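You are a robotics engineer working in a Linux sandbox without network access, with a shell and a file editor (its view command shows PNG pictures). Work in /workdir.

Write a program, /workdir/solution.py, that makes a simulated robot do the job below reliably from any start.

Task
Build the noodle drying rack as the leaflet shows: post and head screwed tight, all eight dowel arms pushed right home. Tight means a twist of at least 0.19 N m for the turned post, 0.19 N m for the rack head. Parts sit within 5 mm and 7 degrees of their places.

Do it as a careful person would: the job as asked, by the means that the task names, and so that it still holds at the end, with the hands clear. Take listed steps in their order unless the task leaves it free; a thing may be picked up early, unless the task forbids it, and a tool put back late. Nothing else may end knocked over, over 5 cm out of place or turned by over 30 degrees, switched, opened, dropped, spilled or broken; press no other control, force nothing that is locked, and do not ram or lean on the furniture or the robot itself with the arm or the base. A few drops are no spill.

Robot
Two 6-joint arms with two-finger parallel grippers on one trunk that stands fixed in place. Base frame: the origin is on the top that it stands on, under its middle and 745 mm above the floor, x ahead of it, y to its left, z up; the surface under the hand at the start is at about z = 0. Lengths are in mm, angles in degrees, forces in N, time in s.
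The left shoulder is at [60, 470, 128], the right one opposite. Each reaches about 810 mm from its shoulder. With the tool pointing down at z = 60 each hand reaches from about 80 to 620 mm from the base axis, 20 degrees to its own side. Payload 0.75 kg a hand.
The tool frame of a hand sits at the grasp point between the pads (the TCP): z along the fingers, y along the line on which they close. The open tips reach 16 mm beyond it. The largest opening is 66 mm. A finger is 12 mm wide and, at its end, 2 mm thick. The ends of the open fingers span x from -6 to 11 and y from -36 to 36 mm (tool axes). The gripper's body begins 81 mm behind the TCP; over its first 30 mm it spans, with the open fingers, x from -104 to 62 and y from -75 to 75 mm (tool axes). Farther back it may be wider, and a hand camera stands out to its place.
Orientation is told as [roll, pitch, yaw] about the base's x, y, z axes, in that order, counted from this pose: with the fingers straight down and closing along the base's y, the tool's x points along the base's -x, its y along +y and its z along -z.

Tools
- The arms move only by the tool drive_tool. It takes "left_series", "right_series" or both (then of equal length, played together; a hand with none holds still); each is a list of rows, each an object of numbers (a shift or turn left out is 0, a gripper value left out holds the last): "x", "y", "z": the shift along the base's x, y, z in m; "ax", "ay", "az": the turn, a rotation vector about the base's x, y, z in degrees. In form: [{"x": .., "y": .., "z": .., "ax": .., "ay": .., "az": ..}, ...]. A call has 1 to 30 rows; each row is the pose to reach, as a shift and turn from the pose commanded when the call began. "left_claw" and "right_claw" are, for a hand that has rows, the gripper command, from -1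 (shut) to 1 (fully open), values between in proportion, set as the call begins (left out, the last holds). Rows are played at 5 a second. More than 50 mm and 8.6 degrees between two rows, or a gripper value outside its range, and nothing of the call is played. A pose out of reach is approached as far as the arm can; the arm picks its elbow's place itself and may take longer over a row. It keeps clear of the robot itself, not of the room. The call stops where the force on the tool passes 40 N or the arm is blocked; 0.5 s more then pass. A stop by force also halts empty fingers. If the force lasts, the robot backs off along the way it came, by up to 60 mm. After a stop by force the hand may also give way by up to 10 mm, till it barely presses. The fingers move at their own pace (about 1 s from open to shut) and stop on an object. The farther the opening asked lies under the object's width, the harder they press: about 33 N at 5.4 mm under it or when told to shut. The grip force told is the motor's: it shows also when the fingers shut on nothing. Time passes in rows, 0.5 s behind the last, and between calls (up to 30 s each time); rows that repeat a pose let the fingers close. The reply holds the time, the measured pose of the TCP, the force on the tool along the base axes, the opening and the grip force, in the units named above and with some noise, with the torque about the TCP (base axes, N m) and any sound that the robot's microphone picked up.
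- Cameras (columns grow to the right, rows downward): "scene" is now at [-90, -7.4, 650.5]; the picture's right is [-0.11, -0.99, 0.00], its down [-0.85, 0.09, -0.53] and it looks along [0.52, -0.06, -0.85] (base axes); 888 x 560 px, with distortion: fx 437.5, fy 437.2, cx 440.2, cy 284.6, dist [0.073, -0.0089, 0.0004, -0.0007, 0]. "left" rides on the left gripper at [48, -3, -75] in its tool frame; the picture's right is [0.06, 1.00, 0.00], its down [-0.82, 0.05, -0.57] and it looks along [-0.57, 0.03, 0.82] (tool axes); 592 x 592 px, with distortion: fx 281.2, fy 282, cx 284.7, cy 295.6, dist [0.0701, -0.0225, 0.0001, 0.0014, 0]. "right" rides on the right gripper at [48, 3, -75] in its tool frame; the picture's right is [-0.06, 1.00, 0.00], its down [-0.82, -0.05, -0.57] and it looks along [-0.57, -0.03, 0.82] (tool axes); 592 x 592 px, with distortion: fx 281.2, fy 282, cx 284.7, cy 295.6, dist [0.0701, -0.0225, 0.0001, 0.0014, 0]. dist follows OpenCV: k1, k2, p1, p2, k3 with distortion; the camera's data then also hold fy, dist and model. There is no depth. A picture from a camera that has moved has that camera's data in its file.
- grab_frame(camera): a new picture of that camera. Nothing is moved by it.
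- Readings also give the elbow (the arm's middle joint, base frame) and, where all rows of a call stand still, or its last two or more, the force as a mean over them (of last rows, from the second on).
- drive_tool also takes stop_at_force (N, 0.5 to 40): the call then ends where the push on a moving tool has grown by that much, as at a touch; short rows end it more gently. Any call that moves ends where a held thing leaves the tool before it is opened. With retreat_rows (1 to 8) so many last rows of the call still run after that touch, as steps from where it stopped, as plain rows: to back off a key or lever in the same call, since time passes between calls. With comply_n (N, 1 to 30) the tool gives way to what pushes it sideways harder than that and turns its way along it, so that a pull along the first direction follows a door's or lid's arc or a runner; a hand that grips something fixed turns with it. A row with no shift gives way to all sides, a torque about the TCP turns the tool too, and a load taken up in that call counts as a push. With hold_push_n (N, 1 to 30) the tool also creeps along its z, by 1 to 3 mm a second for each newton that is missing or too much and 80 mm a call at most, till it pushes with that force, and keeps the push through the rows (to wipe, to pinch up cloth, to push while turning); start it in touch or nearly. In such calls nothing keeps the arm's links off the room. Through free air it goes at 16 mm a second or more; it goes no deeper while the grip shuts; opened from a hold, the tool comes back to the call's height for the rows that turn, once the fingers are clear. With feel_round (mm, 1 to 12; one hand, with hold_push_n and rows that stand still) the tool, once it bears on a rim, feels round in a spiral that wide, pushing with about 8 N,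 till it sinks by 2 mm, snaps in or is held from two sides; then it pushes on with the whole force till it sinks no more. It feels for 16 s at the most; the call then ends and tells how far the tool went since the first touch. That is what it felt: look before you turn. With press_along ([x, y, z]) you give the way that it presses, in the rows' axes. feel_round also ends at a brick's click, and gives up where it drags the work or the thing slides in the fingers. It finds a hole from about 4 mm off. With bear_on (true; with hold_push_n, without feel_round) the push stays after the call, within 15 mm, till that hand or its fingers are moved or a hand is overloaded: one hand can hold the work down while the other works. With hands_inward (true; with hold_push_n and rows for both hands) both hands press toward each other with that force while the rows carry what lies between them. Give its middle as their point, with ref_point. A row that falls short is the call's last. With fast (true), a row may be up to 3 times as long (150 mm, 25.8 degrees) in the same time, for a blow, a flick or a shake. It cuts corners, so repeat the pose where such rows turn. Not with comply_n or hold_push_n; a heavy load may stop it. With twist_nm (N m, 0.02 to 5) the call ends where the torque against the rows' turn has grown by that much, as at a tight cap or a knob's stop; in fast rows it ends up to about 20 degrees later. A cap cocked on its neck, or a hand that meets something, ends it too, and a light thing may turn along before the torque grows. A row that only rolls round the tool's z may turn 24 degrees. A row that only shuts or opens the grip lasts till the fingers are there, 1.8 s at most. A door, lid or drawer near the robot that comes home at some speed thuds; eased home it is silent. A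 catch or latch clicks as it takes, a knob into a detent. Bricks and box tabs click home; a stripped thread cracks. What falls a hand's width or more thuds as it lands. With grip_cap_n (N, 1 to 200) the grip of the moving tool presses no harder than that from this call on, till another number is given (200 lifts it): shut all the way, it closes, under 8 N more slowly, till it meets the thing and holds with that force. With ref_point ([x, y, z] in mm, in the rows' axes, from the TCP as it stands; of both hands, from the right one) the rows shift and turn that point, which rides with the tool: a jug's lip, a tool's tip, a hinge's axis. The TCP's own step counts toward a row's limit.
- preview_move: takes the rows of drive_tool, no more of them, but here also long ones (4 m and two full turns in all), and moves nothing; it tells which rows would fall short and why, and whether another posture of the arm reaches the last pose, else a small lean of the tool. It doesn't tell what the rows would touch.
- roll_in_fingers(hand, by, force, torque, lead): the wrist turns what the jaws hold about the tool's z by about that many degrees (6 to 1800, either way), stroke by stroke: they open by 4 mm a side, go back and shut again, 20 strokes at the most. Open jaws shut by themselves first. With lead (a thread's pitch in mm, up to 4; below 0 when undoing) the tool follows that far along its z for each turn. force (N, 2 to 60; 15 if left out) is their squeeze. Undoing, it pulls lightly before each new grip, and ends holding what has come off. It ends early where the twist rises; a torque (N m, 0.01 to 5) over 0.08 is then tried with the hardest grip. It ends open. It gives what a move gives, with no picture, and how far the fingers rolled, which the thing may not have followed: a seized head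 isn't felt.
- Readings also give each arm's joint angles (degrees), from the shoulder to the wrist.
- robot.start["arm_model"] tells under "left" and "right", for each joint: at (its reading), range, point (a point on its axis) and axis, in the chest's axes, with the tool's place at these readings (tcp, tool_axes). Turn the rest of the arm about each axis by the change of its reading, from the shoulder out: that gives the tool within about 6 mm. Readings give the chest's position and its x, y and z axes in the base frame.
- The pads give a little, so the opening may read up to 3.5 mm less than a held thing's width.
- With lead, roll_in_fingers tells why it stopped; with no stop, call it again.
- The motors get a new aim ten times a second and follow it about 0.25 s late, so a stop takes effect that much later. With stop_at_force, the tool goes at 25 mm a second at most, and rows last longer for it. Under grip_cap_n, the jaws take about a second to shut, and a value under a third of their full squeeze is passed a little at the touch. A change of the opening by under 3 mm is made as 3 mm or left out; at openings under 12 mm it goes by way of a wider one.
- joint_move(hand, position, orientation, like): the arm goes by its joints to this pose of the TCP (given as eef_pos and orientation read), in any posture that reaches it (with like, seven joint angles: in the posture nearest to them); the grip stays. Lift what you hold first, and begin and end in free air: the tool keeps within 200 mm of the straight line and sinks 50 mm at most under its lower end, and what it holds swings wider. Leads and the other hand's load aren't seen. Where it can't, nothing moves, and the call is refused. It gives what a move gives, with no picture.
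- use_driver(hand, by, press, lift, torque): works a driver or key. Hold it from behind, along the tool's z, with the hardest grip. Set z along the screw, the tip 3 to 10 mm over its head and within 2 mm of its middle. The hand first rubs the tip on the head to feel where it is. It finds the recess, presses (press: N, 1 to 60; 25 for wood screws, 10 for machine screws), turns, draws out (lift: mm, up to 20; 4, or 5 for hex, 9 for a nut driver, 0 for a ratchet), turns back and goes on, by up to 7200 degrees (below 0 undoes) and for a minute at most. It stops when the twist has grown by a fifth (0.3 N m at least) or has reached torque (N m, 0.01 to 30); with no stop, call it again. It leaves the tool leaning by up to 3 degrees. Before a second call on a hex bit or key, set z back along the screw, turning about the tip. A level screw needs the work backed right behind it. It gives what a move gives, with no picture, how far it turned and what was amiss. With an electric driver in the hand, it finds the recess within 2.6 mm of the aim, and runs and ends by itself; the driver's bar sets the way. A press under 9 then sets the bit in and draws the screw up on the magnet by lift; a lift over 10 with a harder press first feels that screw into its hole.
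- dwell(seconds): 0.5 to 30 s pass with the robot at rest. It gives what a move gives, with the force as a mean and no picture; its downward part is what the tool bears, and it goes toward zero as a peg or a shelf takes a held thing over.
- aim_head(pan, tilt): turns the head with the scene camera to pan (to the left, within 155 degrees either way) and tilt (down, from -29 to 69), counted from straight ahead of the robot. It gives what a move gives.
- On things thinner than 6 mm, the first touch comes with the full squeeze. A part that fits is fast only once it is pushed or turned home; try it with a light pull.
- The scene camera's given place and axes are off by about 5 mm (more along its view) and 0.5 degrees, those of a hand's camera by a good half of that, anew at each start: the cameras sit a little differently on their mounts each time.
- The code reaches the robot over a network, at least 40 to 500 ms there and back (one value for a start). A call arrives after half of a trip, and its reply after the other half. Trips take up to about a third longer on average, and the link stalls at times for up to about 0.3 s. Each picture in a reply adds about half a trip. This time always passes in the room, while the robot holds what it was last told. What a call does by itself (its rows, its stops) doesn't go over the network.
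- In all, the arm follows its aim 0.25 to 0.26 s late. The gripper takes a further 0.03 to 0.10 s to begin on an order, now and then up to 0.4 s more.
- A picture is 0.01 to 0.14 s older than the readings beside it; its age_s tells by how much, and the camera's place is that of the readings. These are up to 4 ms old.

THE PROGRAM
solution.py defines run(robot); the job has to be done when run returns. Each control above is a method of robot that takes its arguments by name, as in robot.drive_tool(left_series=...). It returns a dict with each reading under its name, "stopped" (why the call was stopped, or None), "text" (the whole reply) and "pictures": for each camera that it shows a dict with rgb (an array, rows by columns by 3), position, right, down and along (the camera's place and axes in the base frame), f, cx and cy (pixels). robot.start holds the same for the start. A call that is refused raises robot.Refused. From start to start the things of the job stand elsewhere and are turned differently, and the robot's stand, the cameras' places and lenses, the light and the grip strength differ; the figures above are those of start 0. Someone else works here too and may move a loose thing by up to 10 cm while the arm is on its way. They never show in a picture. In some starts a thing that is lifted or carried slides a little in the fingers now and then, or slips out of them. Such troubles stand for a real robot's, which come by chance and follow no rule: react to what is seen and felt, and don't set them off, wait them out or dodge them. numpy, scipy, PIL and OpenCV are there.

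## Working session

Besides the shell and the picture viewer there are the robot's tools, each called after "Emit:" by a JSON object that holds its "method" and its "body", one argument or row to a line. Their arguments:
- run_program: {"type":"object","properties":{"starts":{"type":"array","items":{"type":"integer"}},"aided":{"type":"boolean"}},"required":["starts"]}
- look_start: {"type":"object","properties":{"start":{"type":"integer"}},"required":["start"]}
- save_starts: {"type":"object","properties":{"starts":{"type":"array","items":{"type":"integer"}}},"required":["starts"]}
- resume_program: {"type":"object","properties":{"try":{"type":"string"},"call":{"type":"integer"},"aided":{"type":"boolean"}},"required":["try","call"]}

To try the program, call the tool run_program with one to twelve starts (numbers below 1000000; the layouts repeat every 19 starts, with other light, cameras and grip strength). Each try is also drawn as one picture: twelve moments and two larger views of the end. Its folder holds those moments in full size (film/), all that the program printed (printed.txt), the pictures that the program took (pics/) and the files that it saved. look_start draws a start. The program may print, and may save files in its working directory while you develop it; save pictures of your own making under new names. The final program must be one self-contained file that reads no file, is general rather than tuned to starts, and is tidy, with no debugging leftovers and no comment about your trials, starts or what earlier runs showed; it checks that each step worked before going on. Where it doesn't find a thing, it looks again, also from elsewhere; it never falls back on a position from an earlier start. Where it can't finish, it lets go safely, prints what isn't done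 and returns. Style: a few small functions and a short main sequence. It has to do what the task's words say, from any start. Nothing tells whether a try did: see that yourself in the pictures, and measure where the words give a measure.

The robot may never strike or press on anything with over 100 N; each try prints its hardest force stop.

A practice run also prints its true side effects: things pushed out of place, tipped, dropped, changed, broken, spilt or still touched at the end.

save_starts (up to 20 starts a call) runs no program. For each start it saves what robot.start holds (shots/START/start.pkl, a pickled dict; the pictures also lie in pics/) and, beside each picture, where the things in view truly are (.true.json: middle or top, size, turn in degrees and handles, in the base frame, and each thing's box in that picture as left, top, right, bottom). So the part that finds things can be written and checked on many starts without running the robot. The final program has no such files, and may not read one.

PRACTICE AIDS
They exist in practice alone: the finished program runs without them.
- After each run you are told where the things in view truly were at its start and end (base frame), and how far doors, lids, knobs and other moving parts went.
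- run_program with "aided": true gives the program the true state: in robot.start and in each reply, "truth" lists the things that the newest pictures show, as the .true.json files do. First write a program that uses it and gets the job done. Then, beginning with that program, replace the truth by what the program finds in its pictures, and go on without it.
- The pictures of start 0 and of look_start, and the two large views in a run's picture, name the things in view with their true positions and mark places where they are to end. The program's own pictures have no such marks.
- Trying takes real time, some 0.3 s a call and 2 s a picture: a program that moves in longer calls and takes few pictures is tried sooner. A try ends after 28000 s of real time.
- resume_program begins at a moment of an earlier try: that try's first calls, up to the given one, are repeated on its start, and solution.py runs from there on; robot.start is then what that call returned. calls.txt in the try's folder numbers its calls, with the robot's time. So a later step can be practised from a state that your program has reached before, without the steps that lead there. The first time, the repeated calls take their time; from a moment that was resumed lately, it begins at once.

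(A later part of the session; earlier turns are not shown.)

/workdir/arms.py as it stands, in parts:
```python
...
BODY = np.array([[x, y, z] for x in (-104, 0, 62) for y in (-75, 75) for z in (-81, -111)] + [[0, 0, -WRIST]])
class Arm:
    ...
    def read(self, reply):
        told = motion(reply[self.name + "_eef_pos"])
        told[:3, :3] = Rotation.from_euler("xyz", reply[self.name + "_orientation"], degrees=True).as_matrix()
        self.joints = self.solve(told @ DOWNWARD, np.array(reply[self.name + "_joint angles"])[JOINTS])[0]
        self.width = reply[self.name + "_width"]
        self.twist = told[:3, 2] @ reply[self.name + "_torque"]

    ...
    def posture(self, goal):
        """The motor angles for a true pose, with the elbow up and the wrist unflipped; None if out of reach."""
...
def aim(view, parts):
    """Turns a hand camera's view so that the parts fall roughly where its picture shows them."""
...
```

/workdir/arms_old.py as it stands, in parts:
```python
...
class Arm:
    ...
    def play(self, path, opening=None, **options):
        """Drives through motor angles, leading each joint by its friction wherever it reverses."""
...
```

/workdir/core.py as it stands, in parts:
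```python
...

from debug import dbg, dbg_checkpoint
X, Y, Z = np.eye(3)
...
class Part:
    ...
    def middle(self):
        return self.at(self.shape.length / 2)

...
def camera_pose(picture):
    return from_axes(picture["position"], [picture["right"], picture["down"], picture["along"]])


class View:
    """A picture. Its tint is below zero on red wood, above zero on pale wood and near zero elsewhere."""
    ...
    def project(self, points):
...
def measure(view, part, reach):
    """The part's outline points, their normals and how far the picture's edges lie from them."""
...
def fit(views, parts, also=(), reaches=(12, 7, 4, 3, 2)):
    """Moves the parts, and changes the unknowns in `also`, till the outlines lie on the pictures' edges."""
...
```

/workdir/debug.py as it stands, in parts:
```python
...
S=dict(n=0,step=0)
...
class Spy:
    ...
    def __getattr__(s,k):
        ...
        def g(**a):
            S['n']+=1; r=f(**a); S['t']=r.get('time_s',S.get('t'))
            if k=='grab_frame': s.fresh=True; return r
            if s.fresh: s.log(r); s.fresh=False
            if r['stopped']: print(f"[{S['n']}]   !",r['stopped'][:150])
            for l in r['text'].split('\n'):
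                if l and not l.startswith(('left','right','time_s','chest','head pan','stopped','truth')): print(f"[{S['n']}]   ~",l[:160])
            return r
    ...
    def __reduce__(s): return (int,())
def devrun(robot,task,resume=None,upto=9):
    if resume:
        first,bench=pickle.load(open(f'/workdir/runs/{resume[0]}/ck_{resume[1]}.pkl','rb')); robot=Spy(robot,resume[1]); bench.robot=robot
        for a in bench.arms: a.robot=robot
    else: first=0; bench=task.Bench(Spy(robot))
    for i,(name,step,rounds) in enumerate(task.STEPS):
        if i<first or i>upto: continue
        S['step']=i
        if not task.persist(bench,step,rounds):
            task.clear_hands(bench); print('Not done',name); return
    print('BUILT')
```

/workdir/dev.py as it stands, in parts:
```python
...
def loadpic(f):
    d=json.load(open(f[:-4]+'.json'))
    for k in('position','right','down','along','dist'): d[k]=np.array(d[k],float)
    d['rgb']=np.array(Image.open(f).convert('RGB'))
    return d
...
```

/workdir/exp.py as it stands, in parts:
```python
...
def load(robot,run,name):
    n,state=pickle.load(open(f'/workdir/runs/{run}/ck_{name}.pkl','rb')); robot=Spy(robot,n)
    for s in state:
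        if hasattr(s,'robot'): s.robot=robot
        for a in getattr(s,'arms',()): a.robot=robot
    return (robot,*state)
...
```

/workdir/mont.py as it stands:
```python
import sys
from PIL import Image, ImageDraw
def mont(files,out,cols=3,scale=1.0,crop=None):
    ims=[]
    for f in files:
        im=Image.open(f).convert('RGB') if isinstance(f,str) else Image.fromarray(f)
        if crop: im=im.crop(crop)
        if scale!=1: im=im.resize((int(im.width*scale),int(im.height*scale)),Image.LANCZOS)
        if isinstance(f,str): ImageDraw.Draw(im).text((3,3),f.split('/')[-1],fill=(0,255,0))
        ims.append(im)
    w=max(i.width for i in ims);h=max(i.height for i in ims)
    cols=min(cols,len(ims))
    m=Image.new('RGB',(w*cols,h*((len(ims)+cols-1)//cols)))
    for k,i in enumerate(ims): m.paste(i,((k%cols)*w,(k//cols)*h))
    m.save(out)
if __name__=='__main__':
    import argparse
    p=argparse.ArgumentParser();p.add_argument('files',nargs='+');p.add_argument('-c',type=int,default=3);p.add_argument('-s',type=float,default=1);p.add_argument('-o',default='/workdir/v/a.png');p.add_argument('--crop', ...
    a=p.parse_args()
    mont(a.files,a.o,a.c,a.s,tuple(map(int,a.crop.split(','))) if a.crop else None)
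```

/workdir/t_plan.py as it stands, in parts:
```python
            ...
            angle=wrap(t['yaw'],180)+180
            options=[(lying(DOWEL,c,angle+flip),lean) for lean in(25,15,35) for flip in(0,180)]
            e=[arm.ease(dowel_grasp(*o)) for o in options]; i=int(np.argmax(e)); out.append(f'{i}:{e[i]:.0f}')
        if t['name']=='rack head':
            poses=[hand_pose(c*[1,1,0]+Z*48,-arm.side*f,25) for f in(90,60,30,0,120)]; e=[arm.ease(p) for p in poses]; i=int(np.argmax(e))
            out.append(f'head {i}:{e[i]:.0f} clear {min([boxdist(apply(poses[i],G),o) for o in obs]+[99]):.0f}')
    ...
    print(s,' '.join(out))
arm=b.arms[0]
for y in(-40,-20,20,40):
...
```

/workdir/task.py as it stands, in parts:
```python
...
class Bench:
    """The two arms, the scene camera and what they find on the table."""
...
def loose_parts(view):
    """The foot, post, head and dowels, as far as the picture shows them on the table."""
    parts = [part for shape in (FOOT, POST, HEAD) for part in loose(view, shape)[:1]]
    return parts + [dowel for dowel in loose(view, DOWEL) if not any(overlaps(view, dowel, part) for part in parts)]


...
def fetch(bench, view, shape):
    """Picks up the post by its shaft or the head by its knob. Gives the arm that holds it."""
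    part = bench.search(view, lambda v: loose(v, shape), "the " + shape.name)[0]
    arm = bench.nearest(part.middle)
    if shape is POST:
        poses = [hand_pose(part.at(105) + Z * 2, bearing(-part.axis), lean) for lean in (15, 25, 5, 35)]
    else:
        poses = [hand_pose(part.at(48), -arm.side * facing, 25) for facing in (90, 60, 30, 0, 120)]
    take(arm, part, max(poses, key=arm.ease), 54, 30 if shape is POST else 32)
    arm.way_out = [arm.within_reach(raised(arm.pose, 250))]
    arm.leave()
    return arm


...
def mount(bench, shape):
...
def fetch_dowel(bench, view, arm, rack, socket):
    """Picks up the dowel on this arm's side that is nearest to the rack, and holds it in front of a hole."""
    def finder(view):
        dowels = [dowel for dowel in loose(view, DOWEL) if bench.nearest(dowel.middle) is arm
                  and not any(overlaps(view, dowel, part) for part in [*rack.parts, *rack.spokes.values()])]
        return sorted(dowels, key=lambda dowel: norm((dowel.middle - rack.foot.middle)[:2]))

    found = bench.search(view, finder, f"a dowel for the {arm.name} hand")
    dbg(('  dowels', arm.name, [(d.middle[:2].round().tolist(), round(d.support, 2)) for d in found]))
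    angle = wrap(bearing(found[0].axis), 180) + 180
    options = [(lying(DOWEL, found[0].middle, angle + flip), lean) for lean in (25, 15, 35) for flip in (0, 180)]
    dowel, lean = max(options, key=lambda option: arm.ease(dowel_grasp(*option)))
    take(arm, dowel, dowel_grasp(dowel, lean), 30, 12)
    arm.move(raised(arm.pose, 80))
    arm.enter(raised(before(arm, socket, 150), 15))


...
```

View /workdir/v/a.png

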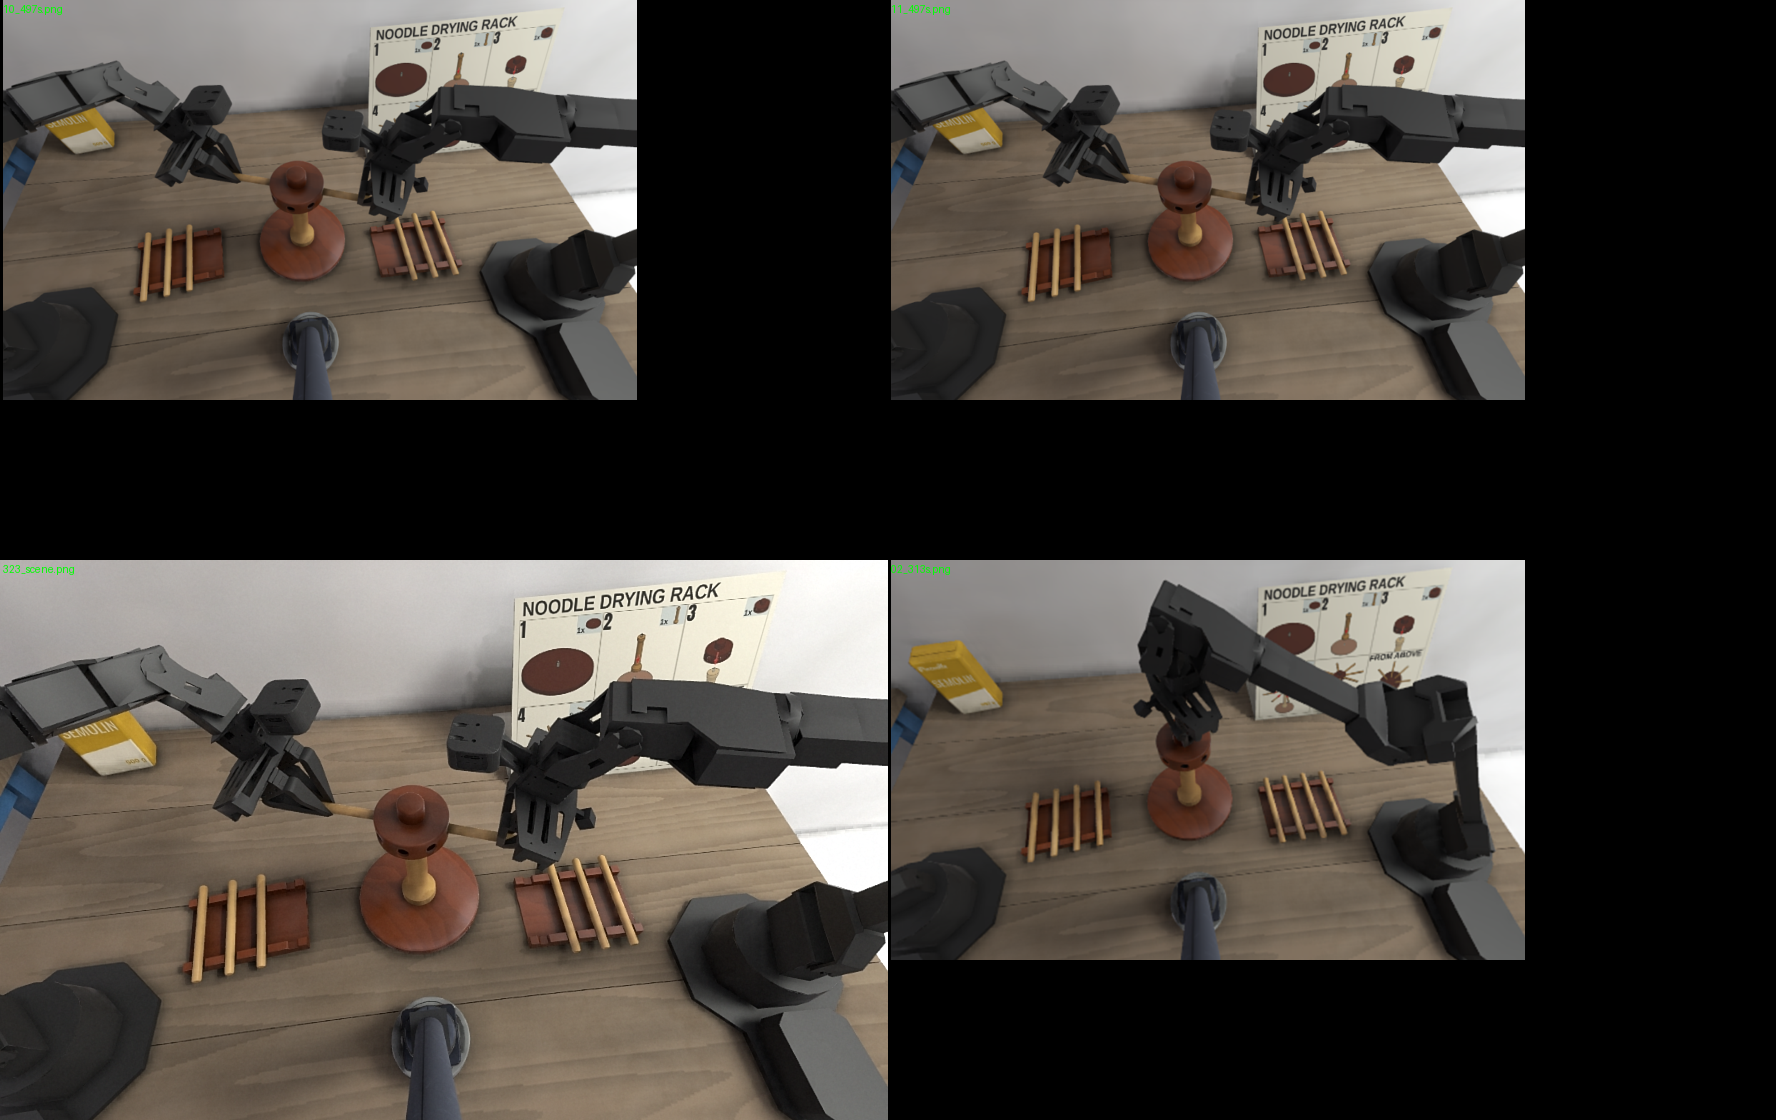

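```bash
cd /workdir && python3 - <<'E'
s=open('arms.py').read()
import re
s=re.sub(r"BODY = .*\n","BODY = np.array([[x, side * y, z] for x, y in ((-104, 22), (-25, 75), (25, 75), (62, 10))\n                 for side in (-1, 1) for z in (-81, -111)])\n",s)
open('arms.py','w').write(s)
s=open('task.py').read()
s=s.replace("for facing in (90, 60, 30, 0, 120)]","for facing in (50, 80, 20)]").replace("for lean in (25, 15, 35) for flip","for lean in (25, 15, 35, 5) for flip")
open('task.py','w').write(s)
s=open('t_plan.py').read()
s=s.replace("(90,60,30,0,120)","(50,80,20)").replace("in(25,15,35) for","in(25,15,35,5) for")
s=re.sub(r"G=np.array\(\[\[x,y,z\] for x in np.linspace.*?\+\[\[x","G=np.array(BODY.tolist()+[[x",s)
s=s[:s.index("arm=b.arms[0]")]
open('t_plan.py','w').write(s)
E
python3 t_plan.py | cut -c1-150
```

```text
0 7:25 3:25 0:25 0:25 0:25 0:25 3:25 7:25 head 1:22 clear 29 post 0:25 [ 13.1  20.2 104.9  18.4  54.1 -92.6] clear [99, 99, 99, 99]
1 7:25 7:25 3:25 0:25 1:25 1:25 0:25 0:25 head 1:17 clear 76 post 0:25 [ 22.7  33.8  81.1 -14.8  57.7  63.8] clear [99, 99, 99, 99]
2 3:14 7:25 3:25 0:25 6:24 6:23 6:22 6:22 head 1:25 clear -3 post 0:25 [ 21.6  10.2 120.5  19.6  45.2 -81.1] clear [99, 99, 99, 99]
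3 3:20 3:25 0:25 0:25 0:25 0:25 3:25 3:18 head 1:14 clear 34 post 0:25 [  -3.7   10.7  119.9   11.2   61.2 -145. ] clear [99, 99, 99, 99]
4 0:25 0:25 0:25 0:25 0:25 0:25 0:25 1:25 head 1:25 clear 4
5 7:12 7:21 7:25 3:25 0:25 1:25 5:19 5:10 head 1:22 clear 53 post 0:25 [  26.    29.3   89.1   12.    71.7 -134.8] clear [99, 99, 99, 99]
6 3:25 1:25 0:25 0:25 3:25 7:25 7:21 7:12 head 1:18 clear 22 post 0:25 [ 32.2  16.8 110.3 -18.8  52.8  95.4] clear [99, 99, 99, 99]
7 6:9 6:20 6:23 7:25 0:25 0:25 0:25 1:25 head 1:25 clear 28 post 2:2 [  26.1   43.9   61.6    0.9   79.4 -170.3] clear [99, 99, 99, 99]
8 6:16 6:22 6:23 6:23 0:25 3:25 7:25 7:25 head 1:25 clear 13
9 6:24 6:25 6:25 6:25 6:15 6:5 6:3 6:6 head 1:25 clear 26 post 2:0 [ 20.1  50.6  48.9  -0.6  85.4 172. ] clear [16, 25, 7, 34]
10 7:7 6:19 6:23 7:25 0:25 0:25 0:25 3:25 head 1:20 clear 30 post 2:25 [ 36.2  19.4 104.5  -4.4  52.6  47. ] clear [99, 99, 99, 99]
11 6:22 6:22 6:23 6:24 0:25 0:25 1:25 1:22 head 1:21 clear 51 post 0:25 [ 14.1  33.4  81.9 -12.7  73.8 129.7] clear [99, 99, 99, 99]
12 7:12 7:23 7:25 3:25 0:25 0:25 1:25 5:14 head 1:18 clear -9 post 2:25 [ 17.4  13.5 114.    2.2  47.9 -21.2] clear [99, 99, 99, 99]
13 7:25 3:25 1:25 0:25 6:23 6:22 6:22 6:22 head 1:25 clear 99 post 0:0 [  28.1    9.   122.2    0.4   63.7 -172. ] clear [99, 99, 99, 99]
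14 3:25 0:25 0:25 0:25 7:25 7:24 7:16 7:7 head 1:18 clear -10 post 2:25 [ 18.2   5.5 125.7   4.2  44.9 -40. ] clear [99, 99, 99, 99]
15 3:25 3:25 0:25 0:25 0:25 0:25 1:25 3:25 head 1:25 clear 12 post 2:13 [ -1.6  13.5 114.   -2.3  57.1 158.5] clear [99, 99, 99, 99]
16 3:25 0:25 0:25 0:25 0:25 0:25 0:25 3:25 head 1:20 clear 85 post 2:24 [  8.    3.5 128.3  -4.4  44.4  41.3] clear [99, 99, 99, 99]
17 5:14 1:25 0:25 1:25 0:25 0:25 0:25 4:16 head 1:15 clear 12 post 1:25 [  -4.    -6.7  146.2   35.7   46.3 -116. ] clear [99, 99, 99, 99]
18 5:17 1:25 0:25 0:25 6:22 6:22 6:22 6:22 head 1:25 clear 2 post 0:25 [ 19.   30.6  87.1 -16.9  61.8  92.3] clear [99, 99, 99, 99]
```

Emit:
{"method": "run_program", "body": {
  "starts": [0],
  "aided": true
}}

```text
start 0: the program ran to its end; ended at 478 s after 277 calls; force stops 0; side effects: none; picture: runs/025_start0/film.png
truly, at the start (base frame, mm): noodle rack foot middle [260.0, 13.0, 20.0], turned 165.0 degrees; dowel arm middle [190.0, 326.0, 20.0], turned 6.0 degrees; dowel arm middle [195.0, 283.0, 20.0], turned 6.0 degrees; dowel arm middle [200.0, 241.0, 20.0], turned 6.0 degrees; dowel arm middle [205.0, 196.0, 20.0], turned 6.0 degrees; dowel arm middle [168.0, -180.0, 20.0], turned 1.0 degrees; dowel arm middle [169.0, -223.0, 20.0], turned 1.0 degrees; dowel arm middle [170.0, -266.0, 20.0], turned 1.0 degrees; dowel arm middle [171.0, -309.0, 20.0], turned 1.0 degrees; turned post middle [453.0, 318.0, 23.0], turned 85.0 degrees; rack head middle [327.0, -314.0, 28.0], turned -118.0 degrees; rack leaflet middle [524.0, -404.0, 133.0], turned -90.0 degrees; dowel rest middle [170.0, -246.0, 10.0], turned -89.0 degrees; dowel rest middle [198.0, 261.0, 10.0], turned -84.0 degrees
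truly, at the end (base frame, mm): noodle rack foot middle [255.0, 33.0, 20.0], turned 165.0 degrees; dowel arm middle [190.0, 326.0, 20.0], turned 6.0 degrees; dowel arm middle [195.0, 283.0, 20.0], turned 6.0 degrees; dowel arm middle [200.0, 241.0, 20.0], turned 6.0 degrees; dowel arm middle [205.0, 196.0, 20.0], turned 6.0 degrees; dowel arm middle [168.0, -180.0, 20.0], turned 1.0 degrees; dowel arm middle [169.0, -223.0, 20.0], turned 1.0 degrees; dowel arm middle [170.0, -266.0, 20.0], turned 1.0 degrees; dowel arm middle [171.0, -309.0, 20.0], turned 1.0 degrees; turned post middle [453.0, 318.0, 23.0], turned 103.0 degrees; rack head middle [327.0, -314.0, 28.0], turned -118.0 degrees; rack leaflet middle [524.0, -404.0, 133.0], turned -90.0 degrees; fine semolina bag middle [565.0, 520.0, 85.0], turned -80.0 degrees
post 80 0.62 [450.9 306.   22.8] [-0.1 -6.8  0.1]
[161]   hover left post 28 0.53 [451.6 310.5  23.1] [0.7 4.4 0.3]
[168]   yaw 260 -100.52 [ 44.2   1.9 113.2  96.8  54.5  64.2]
[171]   sight left [-6.  -0.2  0.5  0.   1.  -0.1] [ 1.3 -4.  -1.5  0.2 -0.2  0.9] 0.27 0.72 rack 0.34 0.7 [255.9  31.6  -0. ] origin [263.5  31.6  65.4]
Trouble: the post does not sit in the hand as it should
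[172]      T turned post [261, 34, 233] yaw 71 tilt 1 [138, 328] 
== step 2 call 182 t 323.4 cpu 22
[183]   rack [256.4  31.9  -0. ] 0.78 0.0 0.0 [256.4  31.8  28. ] [256.3  31.7 204. ]
[184]      T turned post [452, 319, 23] yaw 155 tilt 92 [-9, 55] 
[187]   hover left post 80 0.6 [453.1 306.   23.2] [-0.4 -7.   0.3]
[189]   hover left post 28 0.57 [453.5 307.2  23.4] [0.4 1.2 0.2]
[196]   yaw 260 -100.26 [ 44.2   1.8 113.1  96.6  54.2  64.3]
[199]   sight left [-2.8 -0.2 -2.1  0.1  0.9  0.3] [ 0.8 -3.9 -1.4  0.2 -0.2  0.9] 0.25 0.71 rack 0.33 0.68 [255.9  31.7   0. ] origin [263.7  33.2  67.7]
Trouble: the post does not sit in the hand as it should
[200]      T turned post [262, 36, 239] yaw 73 tilt 1 [144, 334] 
== step 2 call 211 t 372.9 cpu 24
[212]   rack [256.3  31.9  -0. ] 0.8 0.0 0.0 [256.3  31.8  28. ] [256.2  31.7 204. ]
[213]      T turned post [451, 318, 23] yaw 156 tilt 92 [-9, 55] 
[216]   hover left post 80 0.62 [452.8 305.   23.2] [-0.1 -6.6  0.4]
[218]   hover left post 28 0.59 [452.6 305.5  23.4] [-0.2  0.6  0.2]
[225]   yaw 260 -99.94 [ 44.1   1.4 114.3  96.5  53.8  64.3]
[228]   sight left [-2.6 -0.2 -1.1  0.   0.6  0.1] [ 1.1 -4.  -1.4  0.2 -0.1  0.9] 0.28 0.67 rack 0.33 0.67 [255.8  31.6   0. ] origin [265.1  32.2  68.7]
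Trouble: the post does not sit in the hand as it should
[229]      T turned post [259, 36, 238] yaw 72 tilt 1 [143, 333] 
== step 2 call 240 t 422.0 cpu 25
[241]   rack [256.4  31.9   0. ] 0.76 0.0 0.0 [256.3  31.8  28. ] [256.2  31.7 204. ]
[242]      T turned post [451, 318, 23] yaw 162 tilt 92 [-10, 56] 
[246]   hover left post 80 0.6 [451.9 305.2  22.7] [-0.1 -6.5 -0. ]
[248]   hover left post 28 0.5 [452.3 307.4  22.9] [0.3 2.2 0.2]
[256]   settle left 6 [ 1.  -0.8  1.7]
[261]   yaw 260 -99.8 [ 44.2   1.1 114.4  96.7  53.6  64. ]
[265]   sight left [-3.1 -0.1  1.6  0.   1.3  0.3] [ 0.8 -3.9 -1.7  0.2 -0.1  0.9] 0.19 0.79 rack 0.38 0.68 [255.8  31.6   0. ] origin [263.2  28.8  66.4]
Trouble: the post does not sit in the hand as it should
[266]      T turned post [260, 34, 236] yaw 73 tilt 2 [140, 331] 
Not done screwing on the post
```

```bash
cd /workdir && head -60 runs/025_start0/printed.txt | cut -c1-260; P=runs/025_start0/pics; ls $P | grep png | tr '\n' ' '; python3 mont.py $P/159_left.png $P/161_left.png $P/171_left.png $P/170_scene.png -c 2
```

```text
== step 0 call 0 t None cpu 0
[12]      T fine semolina bag [565, 520, 85] yaw -80 tilt 0 [0, 170] 
[41]   calibrated 14 [81. 50. 61. 49. 58. 51. 67. 60. 60. 63. 61.] [-1.7 -3.8 -0.7 -0.1  0.   0.4] [ 2.4 -0.3  0.2 -2.9 -2.2  2.9] [ 0.6  0.  -0.1 -1.9 -0.8  1.9]
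[41]   plays [0.7 0.7 0.7 0.1 0.4 0.1 0.2 0.7 0.7 0.1] [array([261.8,  11.9,  10.2]), array([454.7, 311.2,  22.9]), array([ 328.6, -315.8,   27.6])]
== step 1 call 41 t 90.4 cpu 14
[42]   rack [261.8  11.7   0. ] 0.74 0.0 0.0 [261.7  11.7  28. ] [261.6  11.7 204. ]
[42]   spot [250.  32.   0.] 10 left [40.]
[46]   hover left foot 80 0.72 [255.3  10.4  11.5] [-6.4 -1.3  1.5]
[48]   hover left foot 28 0.73 [255.3  10.5  12. ] [-0.   0.1  0.5]
== step 1 call 61 t 118.7 cpu 15
[64]   rack [256.4  31.9  -0. ] 0.74 0.0 0.0 [256.4  31.9  28. ] [256.3  31.7 204. ]
== step 2 call 64 t 124.8 cpu 15
[65]   rack [256.4  31.9  -0. ] 0.72 0.0 0.0 [256.4  31.9  28. ] [256.3  31.7 204. ]
[66]      T noodle rack foot [255, 33, 20] yaw 165 tilt 0 [0, 40] 
[70]   hover left post 80 0.62 [454.6 304.3  23.1] [-0.3 -7.1  0.3]
[72]   hover left post 28 0.54 [455.  307.   23.2] [0.4 2.7 0.2]
[80]   yaw 260 -99.95 [ 44.    1.5 114.1  97.   54.1  64. ]
[83]   sight left [-3.8 -0.7 -1.8 -0.   0.9 -0.3] [ 0.1 -3.8 -1.6  0.2 -0.4  0.7] 0.2 0.77 rack 0.26 0.65 [255.9  31.6   0.1] origin [262.6  33.6  66.4]
Trouble: the post does not sit in the hand as it should
[84]      T turned post [263, 37, 237] yaw 80 tilt 1 [142, 332] 
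== step 2 call 95 t 176.0 cpu 17
[96]   rack [256.4  31.8  -0. ] 0.74 0.0 0.0 [256.4  31.8  28. ] [256.2  31.7 204. ]
[97]      T turned post [451, 319, 23] yaw 152 tilt 92 [-9, 55] 
[100]   hover left post 80 0.6 [453.  305.3  23.2] [-0.2 -6.9  0.4]
[102]   hover left post 28 0.55 [453.1 307.5  23.2] [0.1 2.2 0. ]
[109]   yaw 260 -100.19 [ 44.4   1.4 113.7  96.7  53.9  64.2]
[112]   sight left [-3.6 -0.1 -1.   0.1  0.7  0.3] [ 0.8 -3.7 -2.   0.2 -0.1  1. ] 0.29 0.77 rack 0.28 0.7 [255.8  31.7  -0. ] origin [265.2  32.3  67.6]
Trouble: the post does not sit in the hand as it should
[113]      T turned post [262, 35, 236] yaw 73 tilt 1 [141, 332] 
== step 2 call 124 t 224.8 cpu 18
[125]   rack [256.4  31.9  -0. ] 0.77 0.0 0.0 [256.4  31.9  28. ] [256.3  31.8 204. ]
[126]      T turned post [450, 319, 23] yaw 162 tilt 92 [-10, 56] 
[129]   hover left post 80 0.62 [450.9 305.9  22.9] [-0.2 -6.6  0.2]
[131]   hover left post 28 0.59 [451.1 307.2  23.1] [0.2 1.3 0.2]
[139]   yaw 260 -100.49 [ 44.4   1.6 113.7  96.5  54.2  64.2]
[142]   sight left [-3.5 -0.1 -0.7  0.1  0.5  0.1] [ 0.5 -3.8 -1.8  0.2 -0.1  0.9] 0.26 0.81 rack 0.37 0.71 [255.8  31.6   0. ] origin [264.2  32.7  67.9]
Trouble: the post does not sit in the hand as it should
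[143]      T turned post [261, 36, 235] yaw 73 tilt 1 [140, 330] 
== step 2 call 153 t 274.0 cpu 20
[154]   rack [256.4  31.8  -0. ] 0.82 0.0 0.0 [256.4  31.8  28. ] [256.3  31.7 204. ]
[155]      T turned post [450, 319, 23] yaw 162 tilt 92 [-10, 56] 
[159]   hover left post 80 0.62 [450.9 306.   22.8] [-0.1 -6.8  0.1]
[161]   hover left post 28 0.53 [451.6 310.5  23.1] [0.7 4.4 0.3]
[168]   yaw 260 -100.52 [ 44.2   1.9 113.2  96.8  54.5  64.2]
[171]   sight left [-6.  -0.2  0.5  0.   1.  -0.1] [ 1.3 -4.  -1.5  0.2 -0.2  0.9] 0.27 0.72 rack 0.34 0.7 [255.9  31.6  -0. ] origin [263.5  31.6  65.4]
Trouble: the post does not sit in the hand as it should
[172]      T turned post [261, 34, 233] yaw 71 tilt 1 [138, 328] 
== step 2 call 182 t 323.4 cpu 22
[183]   rack [256.4  31.9  -0. ] 0.78 0.0 0.0 [256.4  31.8  28. ] [256.3  31.7 204. ]
[184]      T turned post [452, 319, 23] yaw 155 tilt 92 [-9, 55] 
[187]   hover left post 80 0.6 [453.1 306.   23.2] [-0.4 -7.   0.3]
[189]   hover left post 28 0.57 [453.5 307.2  23.4] [0.4 1.2 0.2]
[196]   yaw 260 -100.26 [ 44.2   1.8 113.1  96.6  54.2  64.3]
[199]   sight left [-2.8 -0.2 -2.1  0.1  0.9  0.3] [ 0.8 -3.9 -1.4  0.2 -0.2  0.9] 0.25 0.71 rack 0.33 0.68 [255.9  31.7   0. ] origin [263.7  33.2  67.7]
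Trouble: the post does not sit in the hand as it should
[200]      T turned post [262, 36, 239] yaw 73 tilt 1 [144, 334] 
== step 2 call 211 t 372.9 cpu 24
[212]   rack [256.3  31.9  -0. ] 0.8 0.0 0.0 [256.3  31.8  28. ] [256.2  31.7 204. ]
[213]      T turned post [451, 318, 23] yaw 156 tilt 92 [-9, 55] 
[216]   hover left post 80 0.62 [452.8 305.   23.2] [-0.1 -6.6  0.4]
000_left.png 000_right.png 000_scene.png 006_scene.png 010_left.png 013_left.png 017_left.png 022_left.png 027_left.png 033_right.png 037_right.png 041_right.png 046_right.png 051_right.png 055_scene.png 060_left.png 062_left.png 081_scene.png 082_scene.png 088_left.png 090_left.png 102_scene.png 103_left.png 118_scene.png 122_left.png 124_left.png 135_scene.png 136_left.png 150_scene.png 154_left.png 156_left.png 168_scene.png 169_left.png 182_scene.png 187_left.png 189_left.png 199_scene.png 200_left.png 213_scene.png 217_left.png 219_left.png 229_scene.png 230_left.png 244_scene.png 248_left.png 250_left.png 260_scene.png 261_left.png 275_scene.png 280_left.png 282_left.png 299_scene.png 300_left.png Traceback (most recent call last):
  File "/workdir/mont.py", line 20, in <module>
    mont(a.files,a.o,a.c,a.s,tuple(map(int,a.crop.split(','))) if a.crop else None)
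    ~~~~^^^^^^^^^^^^^^^^^^^^^^^^^^^^^^^^^^^^^^^^^^^^^^^^^^^^^^^^^^^^^^^^^^^^^^^^^^^
  File "/workdir/mont.py", line 6, in mont
    im=Image.open(f).convert('RGB') if isinstance(f,str) else Image.fromarray(f)
       ~~~~~~~~~~^^^
    fp = builtins.open(filename, "rb")
FileNotFoundError: [Errno 2] No such file or directory: 'runs/025_start0/pics/159_left.png'
```

```bash
cd /workdir && sed -n '40,50p;168,173p' runs/025_start0/calls.txt | cut -c1-150; P=runs/025_start0/pics; python3 mont.py $P/187_left.png $P/189_left.png $P/200_left.png $P/199_scene.png -c 2
```

```text
40 89.5 s drive_tool
41 90.4 s joint_move
42 93.2 s grab_frame
43 99.9 s drive_tool
44 100.7 s joint_move
45 102.6 s drive_tool
46 102.7 s grab_frame
47 104.1 s drive_tool
48 104.2 s grab_frame
49 105.2 s drive_tool
50 106.2 s drive_tool
168 298.7 s joint_move
169 300.4 s drive_tool
170 300.5 s grab_frame
171 300.7 s grab_frame
172 302.6 s drive_tool
173 306.6 s drive_tool
```

View /workdir/v/a.png

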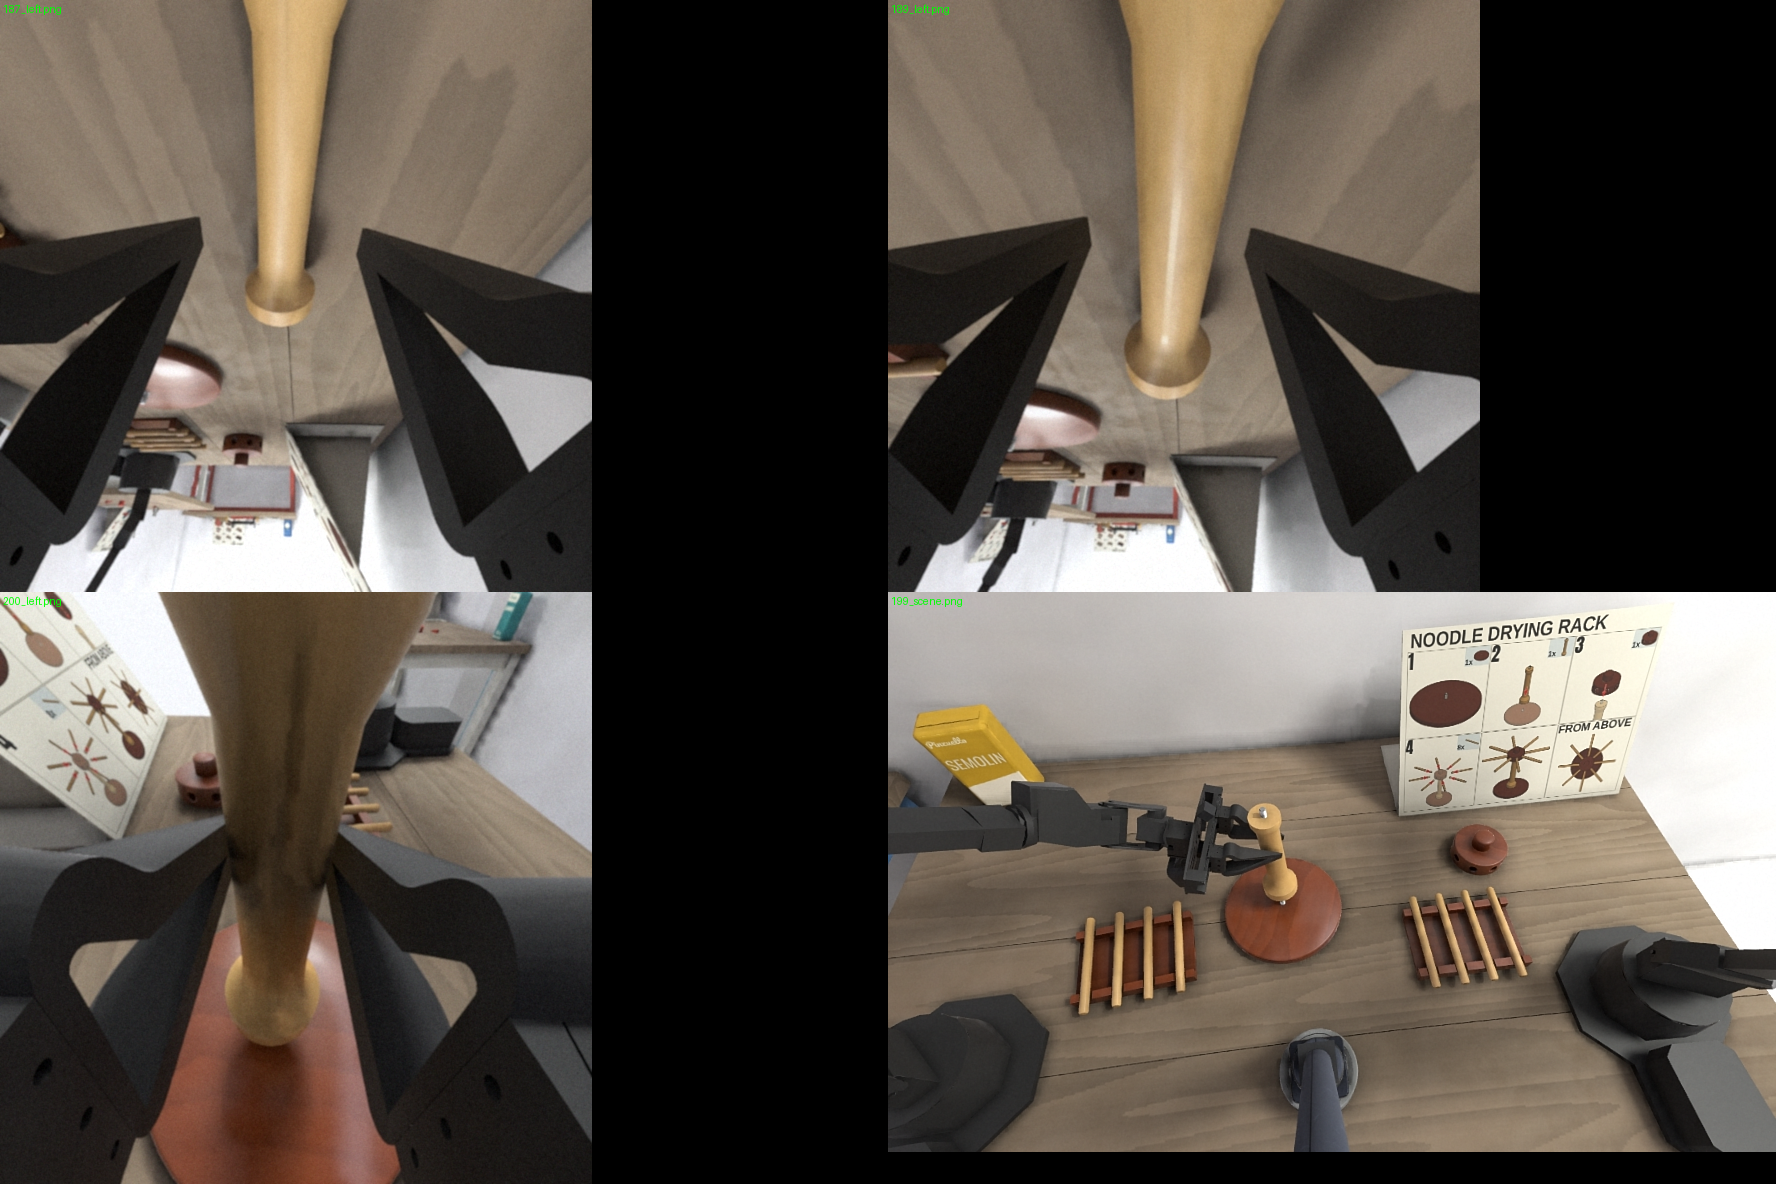

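```bash
cd /workdir && head -5 runs/012_start0/printed.txt | cut -c1-200; cat >> debug.py <<'E'
def dbg_dump(name,*objects):
    if 'spy' in S: pickle.dump(objects,open(f"d_{S['n']}_{name}.pkl",'wb'))
def patch_views():
    import core,glob
    from dev import loadpic
    init=core.View.__init__
    def __init__(s,picture,*a):
        init(s,picture,*a); s.index=S.get('pic',0)
    def __getstate__(s): return {k:v for k,v in s.__dict__.items() if k not in('rgb','tint','light')}
    def __setstate__(s,d):
        s.__dict__.update(d)
        if 'run' in S:
            f=[f for f in sorted(glob.glob(S['run']+'/pics/*.png'),key=lambda f:int(f.split('/')[-1].split('_')[0])) if '/000_' not in f][s.index-1]
            t=core.View.__new__(core.View); init(t,loadpic(f),None); s.rgb,s.tint,s.light,s.file=t.rgb,t.tint,t.light,f
    core.View.__init__,core.View.__getstate__,core.View.__setstate__=__init__,__getstate__,__setstate__
def undump(run,pattern):
    import glob
    S['run']=glob.glob(f'/workdir/runs/{run}*')[0]
    fs=sorted(glob.glob(S['run']+f'/d_{pattern}.pkl'),key=lambda f:int(f.split('/d_')[-1].split('_')[0]))
    for f in fs: yield (f.split('/')[-1],*pickle.load(open(f,'rb')))
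E
sed -i "s/if k=='grab_frame': s.fresh=True; return r/if k=='grab_frame': s.fresh=True; S['pic']=S.get('pic',0)+1; return r/; s/^def devrun(robot,task,resume=None,upto=9):/&\n    patch_views()/" debug.py
sed -i 's/from debug import dbg, dbg_checkpoint/from debug import dbg, dbg_checkpoint, dbg_dump/' core.py
cat > t_c.py <<'E'
import os,sys; os.environ['OMP_NUM_THREADS']='1'
from task import *
from t_lay import things
from dev import loadpic
import pickle,glob
from PIL import Image, ImageDraw
from mont import mont
def draw(v,parts,box=None,S=1):
    box=box or (0,0,*v.tint.shape[::-1])
    im=Image.fromarray(v.rgb.astype(np.uint8)).crop(box).resize((int((box[2]-box[0])*S),int((box[3]-box[1])*S)),Image.BICUBIC); d=ImageDraw.Draw(im)
    for p in parts:
        pts,n,g=measure(v,p,4); sp=v.project(pts)
        for s,nn,gg in zip(sp,n,g):
            q=(s+.5-box[:2])*S; d.ellipse([q[0]-1,q[1]-1,q[0]+.5,q[1]+.5],fill=(0,255,0) if abs(gg)<1.2 else (255,0,255) if gg==gg else (0,0,255))
    return np.array(im)
if __name__=='__main__':
    class Rb: start=pickle.load(open(f'/workdir/shots/0/start.pkl','rb'))
    b=Bench(Rb); fs=sorted(glob.glob('runs/025_start0/pics/*.png'))[3:14]
    views=[View(loadpic(fs[0]),b.mount)]; parts=loose_parts(views[0]); print([(p.shape.name,p.middle.round().tolist(),round(p.support,2)) for p in parts])
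    for f in fs[1:]:
        arm=b.arms['right' in f]; pic=loadpic(f); arm.joints=arm.posture(camera_pose(pic)@inv(arm.camera)); views.append(View(pic,arm.mount,arm)); aim(views[-1],parts)
        fit(views,parts,[u for view in views for u in view.unknowns],reaches=(16,10,5)); print(arm.offsets.value,views[-1].play.value,views[-1].joints)
    fit(views,parts,[u for view in views for u in view.unknowns],reaches=(6,4,3,2,2))
    print([a.offsets.value for a in b.arms],[a.mount.value for a in b.arms],b.mount.value,[p.middle for p in parts])
    mont([draw(v,parts) for v in views[1:7]],'v/a.png',3)
E
python3 t_c.py
```

```text
left [ 2.1  0.1 -0.2 -2.9 -2.   2.5] [ 0.9  2.8  3.8 -0.3 -0.2 -0.2]
right [ 0.5  0.2 -0.3 -1.8 -0.6  1.9] [ 0.7 -0.4 -0.7 -0.1  0.3  0.2]
[-3.  -4.9 -0.9 -0.1  0.1  0.6] [array([263. ,  12.2,  10.1]), array([ 329.1, -316.2,   27.6]), array([457.2, 311.2,  22.7])]
== checkpoint cal call 31
  settle left 3 [-0.2  0.3 -0.4]
[('foot', [258.0, 10.0, 10.0], np.float64(0.73)), ('post', [448.0, 310.0, 22.0], np.float64(0.85)), ('head', [328.0, -317.0, 28.0], np.float64(0.9)), ('dowel', [170.0, -183.0, 20.0], np.float64(0.91)), ('dowel', [195.0, 237.0, 20.0], np.float64(0.89)), ('dowel', [185.0, 322.0, 20.0], np.float64(0.86)), ('dowel', [169.0, -226.0, 20.0], np.float64(0.84)), ('dowel', [201.0, 192.0, 20.0], np.float64(0.83)), ('dowel', [190.0, 279.0, 20.0], np.float64(0.82)), ('dowel', [172.0, -269.0, 20.0], np.float64(0.8)), ('dowel', [174.0, -312.0, 20.0], np.float64(0.72)), ('dowel', [120.0, 314.0, 20.0], np.float64(0.52)), ('dowel', [132.0, 229.0, 20.0], np.float64(0.49)), ('dowel', [239.0, -181.0, 20.0], np.float64(0.46))]
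[ 2.8  0.3 -0.1 -2.4 -2.4  3.6] [-0.2 -0.1  0.1 -0.1  0.  -0. ] [ 55.2 -14.2 111.3   0.2  83.3 -34.8]
[ 3.1  0.1  0.1 -2.8 -2.6  3.8] [ 0.1  0.4  0.3  0.1 -0.2 -0. ] [ 49.4 -15.1 113.3   7.6  91.9  27.7]
[ 2.5 -0.1  0.2 -2.8 -2.1  3.1] [-0.5 -0.5 -0.1  0.1 -0.1 -0. ] [  35.1   -7.5  108.2    6.8   85.  -126.2]
[ 2.4 -0.2  0.1 -2.9 -2.2  2.9] [-0.   0.1 -0.1  0.2 -0.1  0.2] [ 53.3 -11.7 109.1  16.8  77.8 109.8]
[ 2.4 -0.2  0.1 -3.  -2.2  2.8] [-0.4  0.2 -0.2 -0.2 -0.  -0. ] [ 38.2 -26.1 131.3  15.2  67.6 -56.1]
[ 0.5 -0.1 -0.1 -1.5 -0.5  1.8] [-0.   0.1 -0.   0.   0.   0. ] [ 55.7 -13.8 111.4  -0.2  83.1 -34.4]
[ 0.5  0.  -0.1 -1.7 -0.6  1.9] [ 0.   0.2 -0.   0.  -0.1  0. ] [ 51.6 -13.8 112.4   6.8  90.3  29.7]
[ 0.6  0.1 -0.2 -1.9 -0.7  1.9] [ 0.1  0.   0.4 -0.1  0.  -0. ] [  38.1   -8.   108.9    6.    82.5 -123.6]
[ 0.6  0.1 -0.1 -1.9 -0.7  1.9] [-0.1 -0.2 -0.5 -0.1  0.  -0. ] [ 55.5 -11.8 109.3  15.9  76.6 111.2]
[ 0.6  0.1 -0.1 -1.9 -0.7  1.8] [-0.  -0.1  0.2  0.   0.   0. ] [ 40.5 -26.1 131.5  14.5  65.4 -55. ]
[array([ 2.4, -0.3,  0.2, -2.9, -2.2,  2.9]), array([ 0.6,  0. , -0.1, -1.9, -0.8,  1.9])] [array([ 0.7,  2.5,  4.3, -0.3, -0.2, -0.3]), array([ 0.2, -0.2, -0.5, -0.1,  0.3,  0.3])] [-1.6 -3.9 -0.5 -0.1  0.   0.4] [array([261.9,  11.9,  10.2]), array([454.8, 311.1,  22.9]), array([ 328.7, -315.8,   27.6]), array([ 169.7, -181.6,   19.8]), array([201.3, 240. ,  19.7]), array([191.9, 325.6,  19.7]), array([ 171. , -224.7,   19.9]), array([206. , 195.3,  19.6]), array([196.5, 282.8,  19.8]), array([ 172.1, -267.7,   20. ]), array([ 173.3, -310.6,   20.2]), array([167.8, 322.9,  19.7]), array([172.1, 236.8,  19.8]), array([ 217.9, -180.4,   19.9])]
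```

```bash
cd /workdir && cat > t_c2.py <<'E'
from t_c import *
class Rb: start=pickle.load(open(f'/workdir/shots/0/start.pkl','rb'))
b=Bench(Rb); F=sorted(glob.glob('runs/025_start0/pics/*.png')); fs=F[3:14]+F[15:17]
views=[View(loadpic(fs[0]),b.mount)]; parts=loose_parts(views[0])[:11]
for f in fs[1:]:
    arm=b.arms['right' in f]; pic=loadpic(f); arm.joints=arm.posture(camera_pose(pic)@inv(arm.camera)); views.append(View(pic,arm.mount,arm)); aim(views[-1],parts)
    fit(views,parts,[u for view in views for u in view.unknowns],reaches=(16,10,5)); print(arm.offsets.value,views[-1].play.value,views[-1].joints)
fit(views,parts,[u for view in views for u in view.unknowns],reaches=(6,4,3,2,2))
print([a.offsets.value for a in b.arms],[a.mount.value for a in b.arms],b.mount.value,[p.middle for p in parts[:3]])
for v in views[1:]: print(v.play.value, np.mean(np.abs(np.concatenate([measure(v, part, 3)[2] for part in parts])) < 1.2).round(2))
mont([draw(v,parts) for v in views[1:5]+views[-2:]],'v/a.png',3)
E
python3 t_c2.py
```

```text
[ 2.5  0.3 -0.1 -2.3 -2.4  3.2] [-0.2 -0.1  0.1 -0.1  0.  -0. ] [ 55.2 -14.2 111.3   0.2  83.3 -34.8]
[ 2.7  0.2  0.1 -2.8 -2.5  3.4] [ 0.1  0.3  0.2  0.  -0.2 -0. ] [ 49.4 -15.1 113.3   7.6  91.9  27.7]
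[ 2.3  0.   0.1 -2.8 -2.1  2.9] [-0.5 -0.4 -0.2  0.1 -0.1 -0. ] [  35.1   -7.5  108.2    6.8   85.  -126.2]
[ 2.3 -0.1  0.1 -3.  -2.2  2.6] [-0.1  0.2 -0.1  0.2 -0.1  0.2] [ 53.3 -11.7 109.1  16.8  77.8 109.8]
[ 2.1 -0.1 -0.  -3.  -2.1  2.4] [-0.3  0.2 -0.2 -0.2  0.  -0. ] [ 38.2 -26.1 131.3  15.2  67.6 -56.1]
[ 0.4 -0.  -0.1 -1.5 -0.6  1.8] [-0.1  0.  -0.   0.   0.   0. ] [ 55.7 -13.8 111.4  -0.2  83.1 -34.4]
[ 0.5  0.1 -0.2 -1.8 -0.7  1.9] [ 0.   0.2 -0.1 -0.  -0.1  0. ] [ 51.6 -13.8 112.4   6.8  90.3  29.7]
[ 0.6  0.1 -0.2 -1.9 -0.7  2. ] [ 0.   0.   0.3 -0.1  0.   0. ] [  38.1   -8.   108.9    6.    82.5 -123.6]
[ 0.6  0.1 -0.2 -1.9 -0.8  1.9] [-0.1 -0.2 -0.6 -0.1  0.  -0. ] [ 55.5 -11.8 109.3  15.9  76.6 111.2]
[ 0.6  0.  -0.1 -1.9 -0.8  2. ] [-0.  -0.   0.2  0.   0.   0. ] [ 40.5 -26.1 131.5  14.5  65.4 -55. ]
[ 1.6  0.1 -0.2 -2.9 -2.1  1.8] [-0.6  1.   0.2 -0.2  0.2 -0.1] [63.8 30.3 66.6  3.1 85.6 -3.4]
[ 1.4  0.1 -0.2 -2.8 -2.   1.6] [-0.3  0.8  0.3  0.1  0.1 -0.1] [64.4 31.7 74.   3.1 76.1 -2.6]
[array([ 1.5,  0.2, -0.2, -2.8, -2. ,  1.6]), array([ 0.7,  0.2, -0.3, -1.9, -0.8,  2.3])] [array([ 1.7,  2.7,  4.3, -0.3, -0.2, -0.2]), array([ 0.5, -0.2, -0.1, -0. ,  0.3,  0.3])] [-4.6 -4.9  0.6 -0.   0.2  0.8] [array([264.5,  13. ,  10.2]), array([459.5, 310.9,  22.9]), array([ 329. , -315.2,   27.6])]
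[-0.1 -0.4  0.1  0.   0.  -0. ] 0.53
[ 0.3 -0.4  0.2  0.  -0.1  0. ] 0.6
[-0.2  0.  -0.1  0.1 -0.1 -0. ] 0.5
[ 0.4  0.5 -0.2  0.1 -0.1  0.1] 0.64
[-0.2 -0.3  0.  -0.  -0.   0. ] 0.52
[-0.1 -0.3 -0.  -0.   0.1  0. ] 0.71
[ 0.2  0.2 -0.2 -0.  -0.  -0. ] 0.63
[-0.1 -0.   0.5 -0.1 -0.1  0. ] 0.62
[ 0.1  0.1 -0.7 -0.1 -0.   0. ] 0.63
[-0.1  0.   0.4  0.1  0.1  0. ] 0.66
[-0.6  0.3  0.  -0.1  0.1 -0.1] 0.57
[-0.3  0.7  0.3  0.1  0.1 -0.1] 0.44
```

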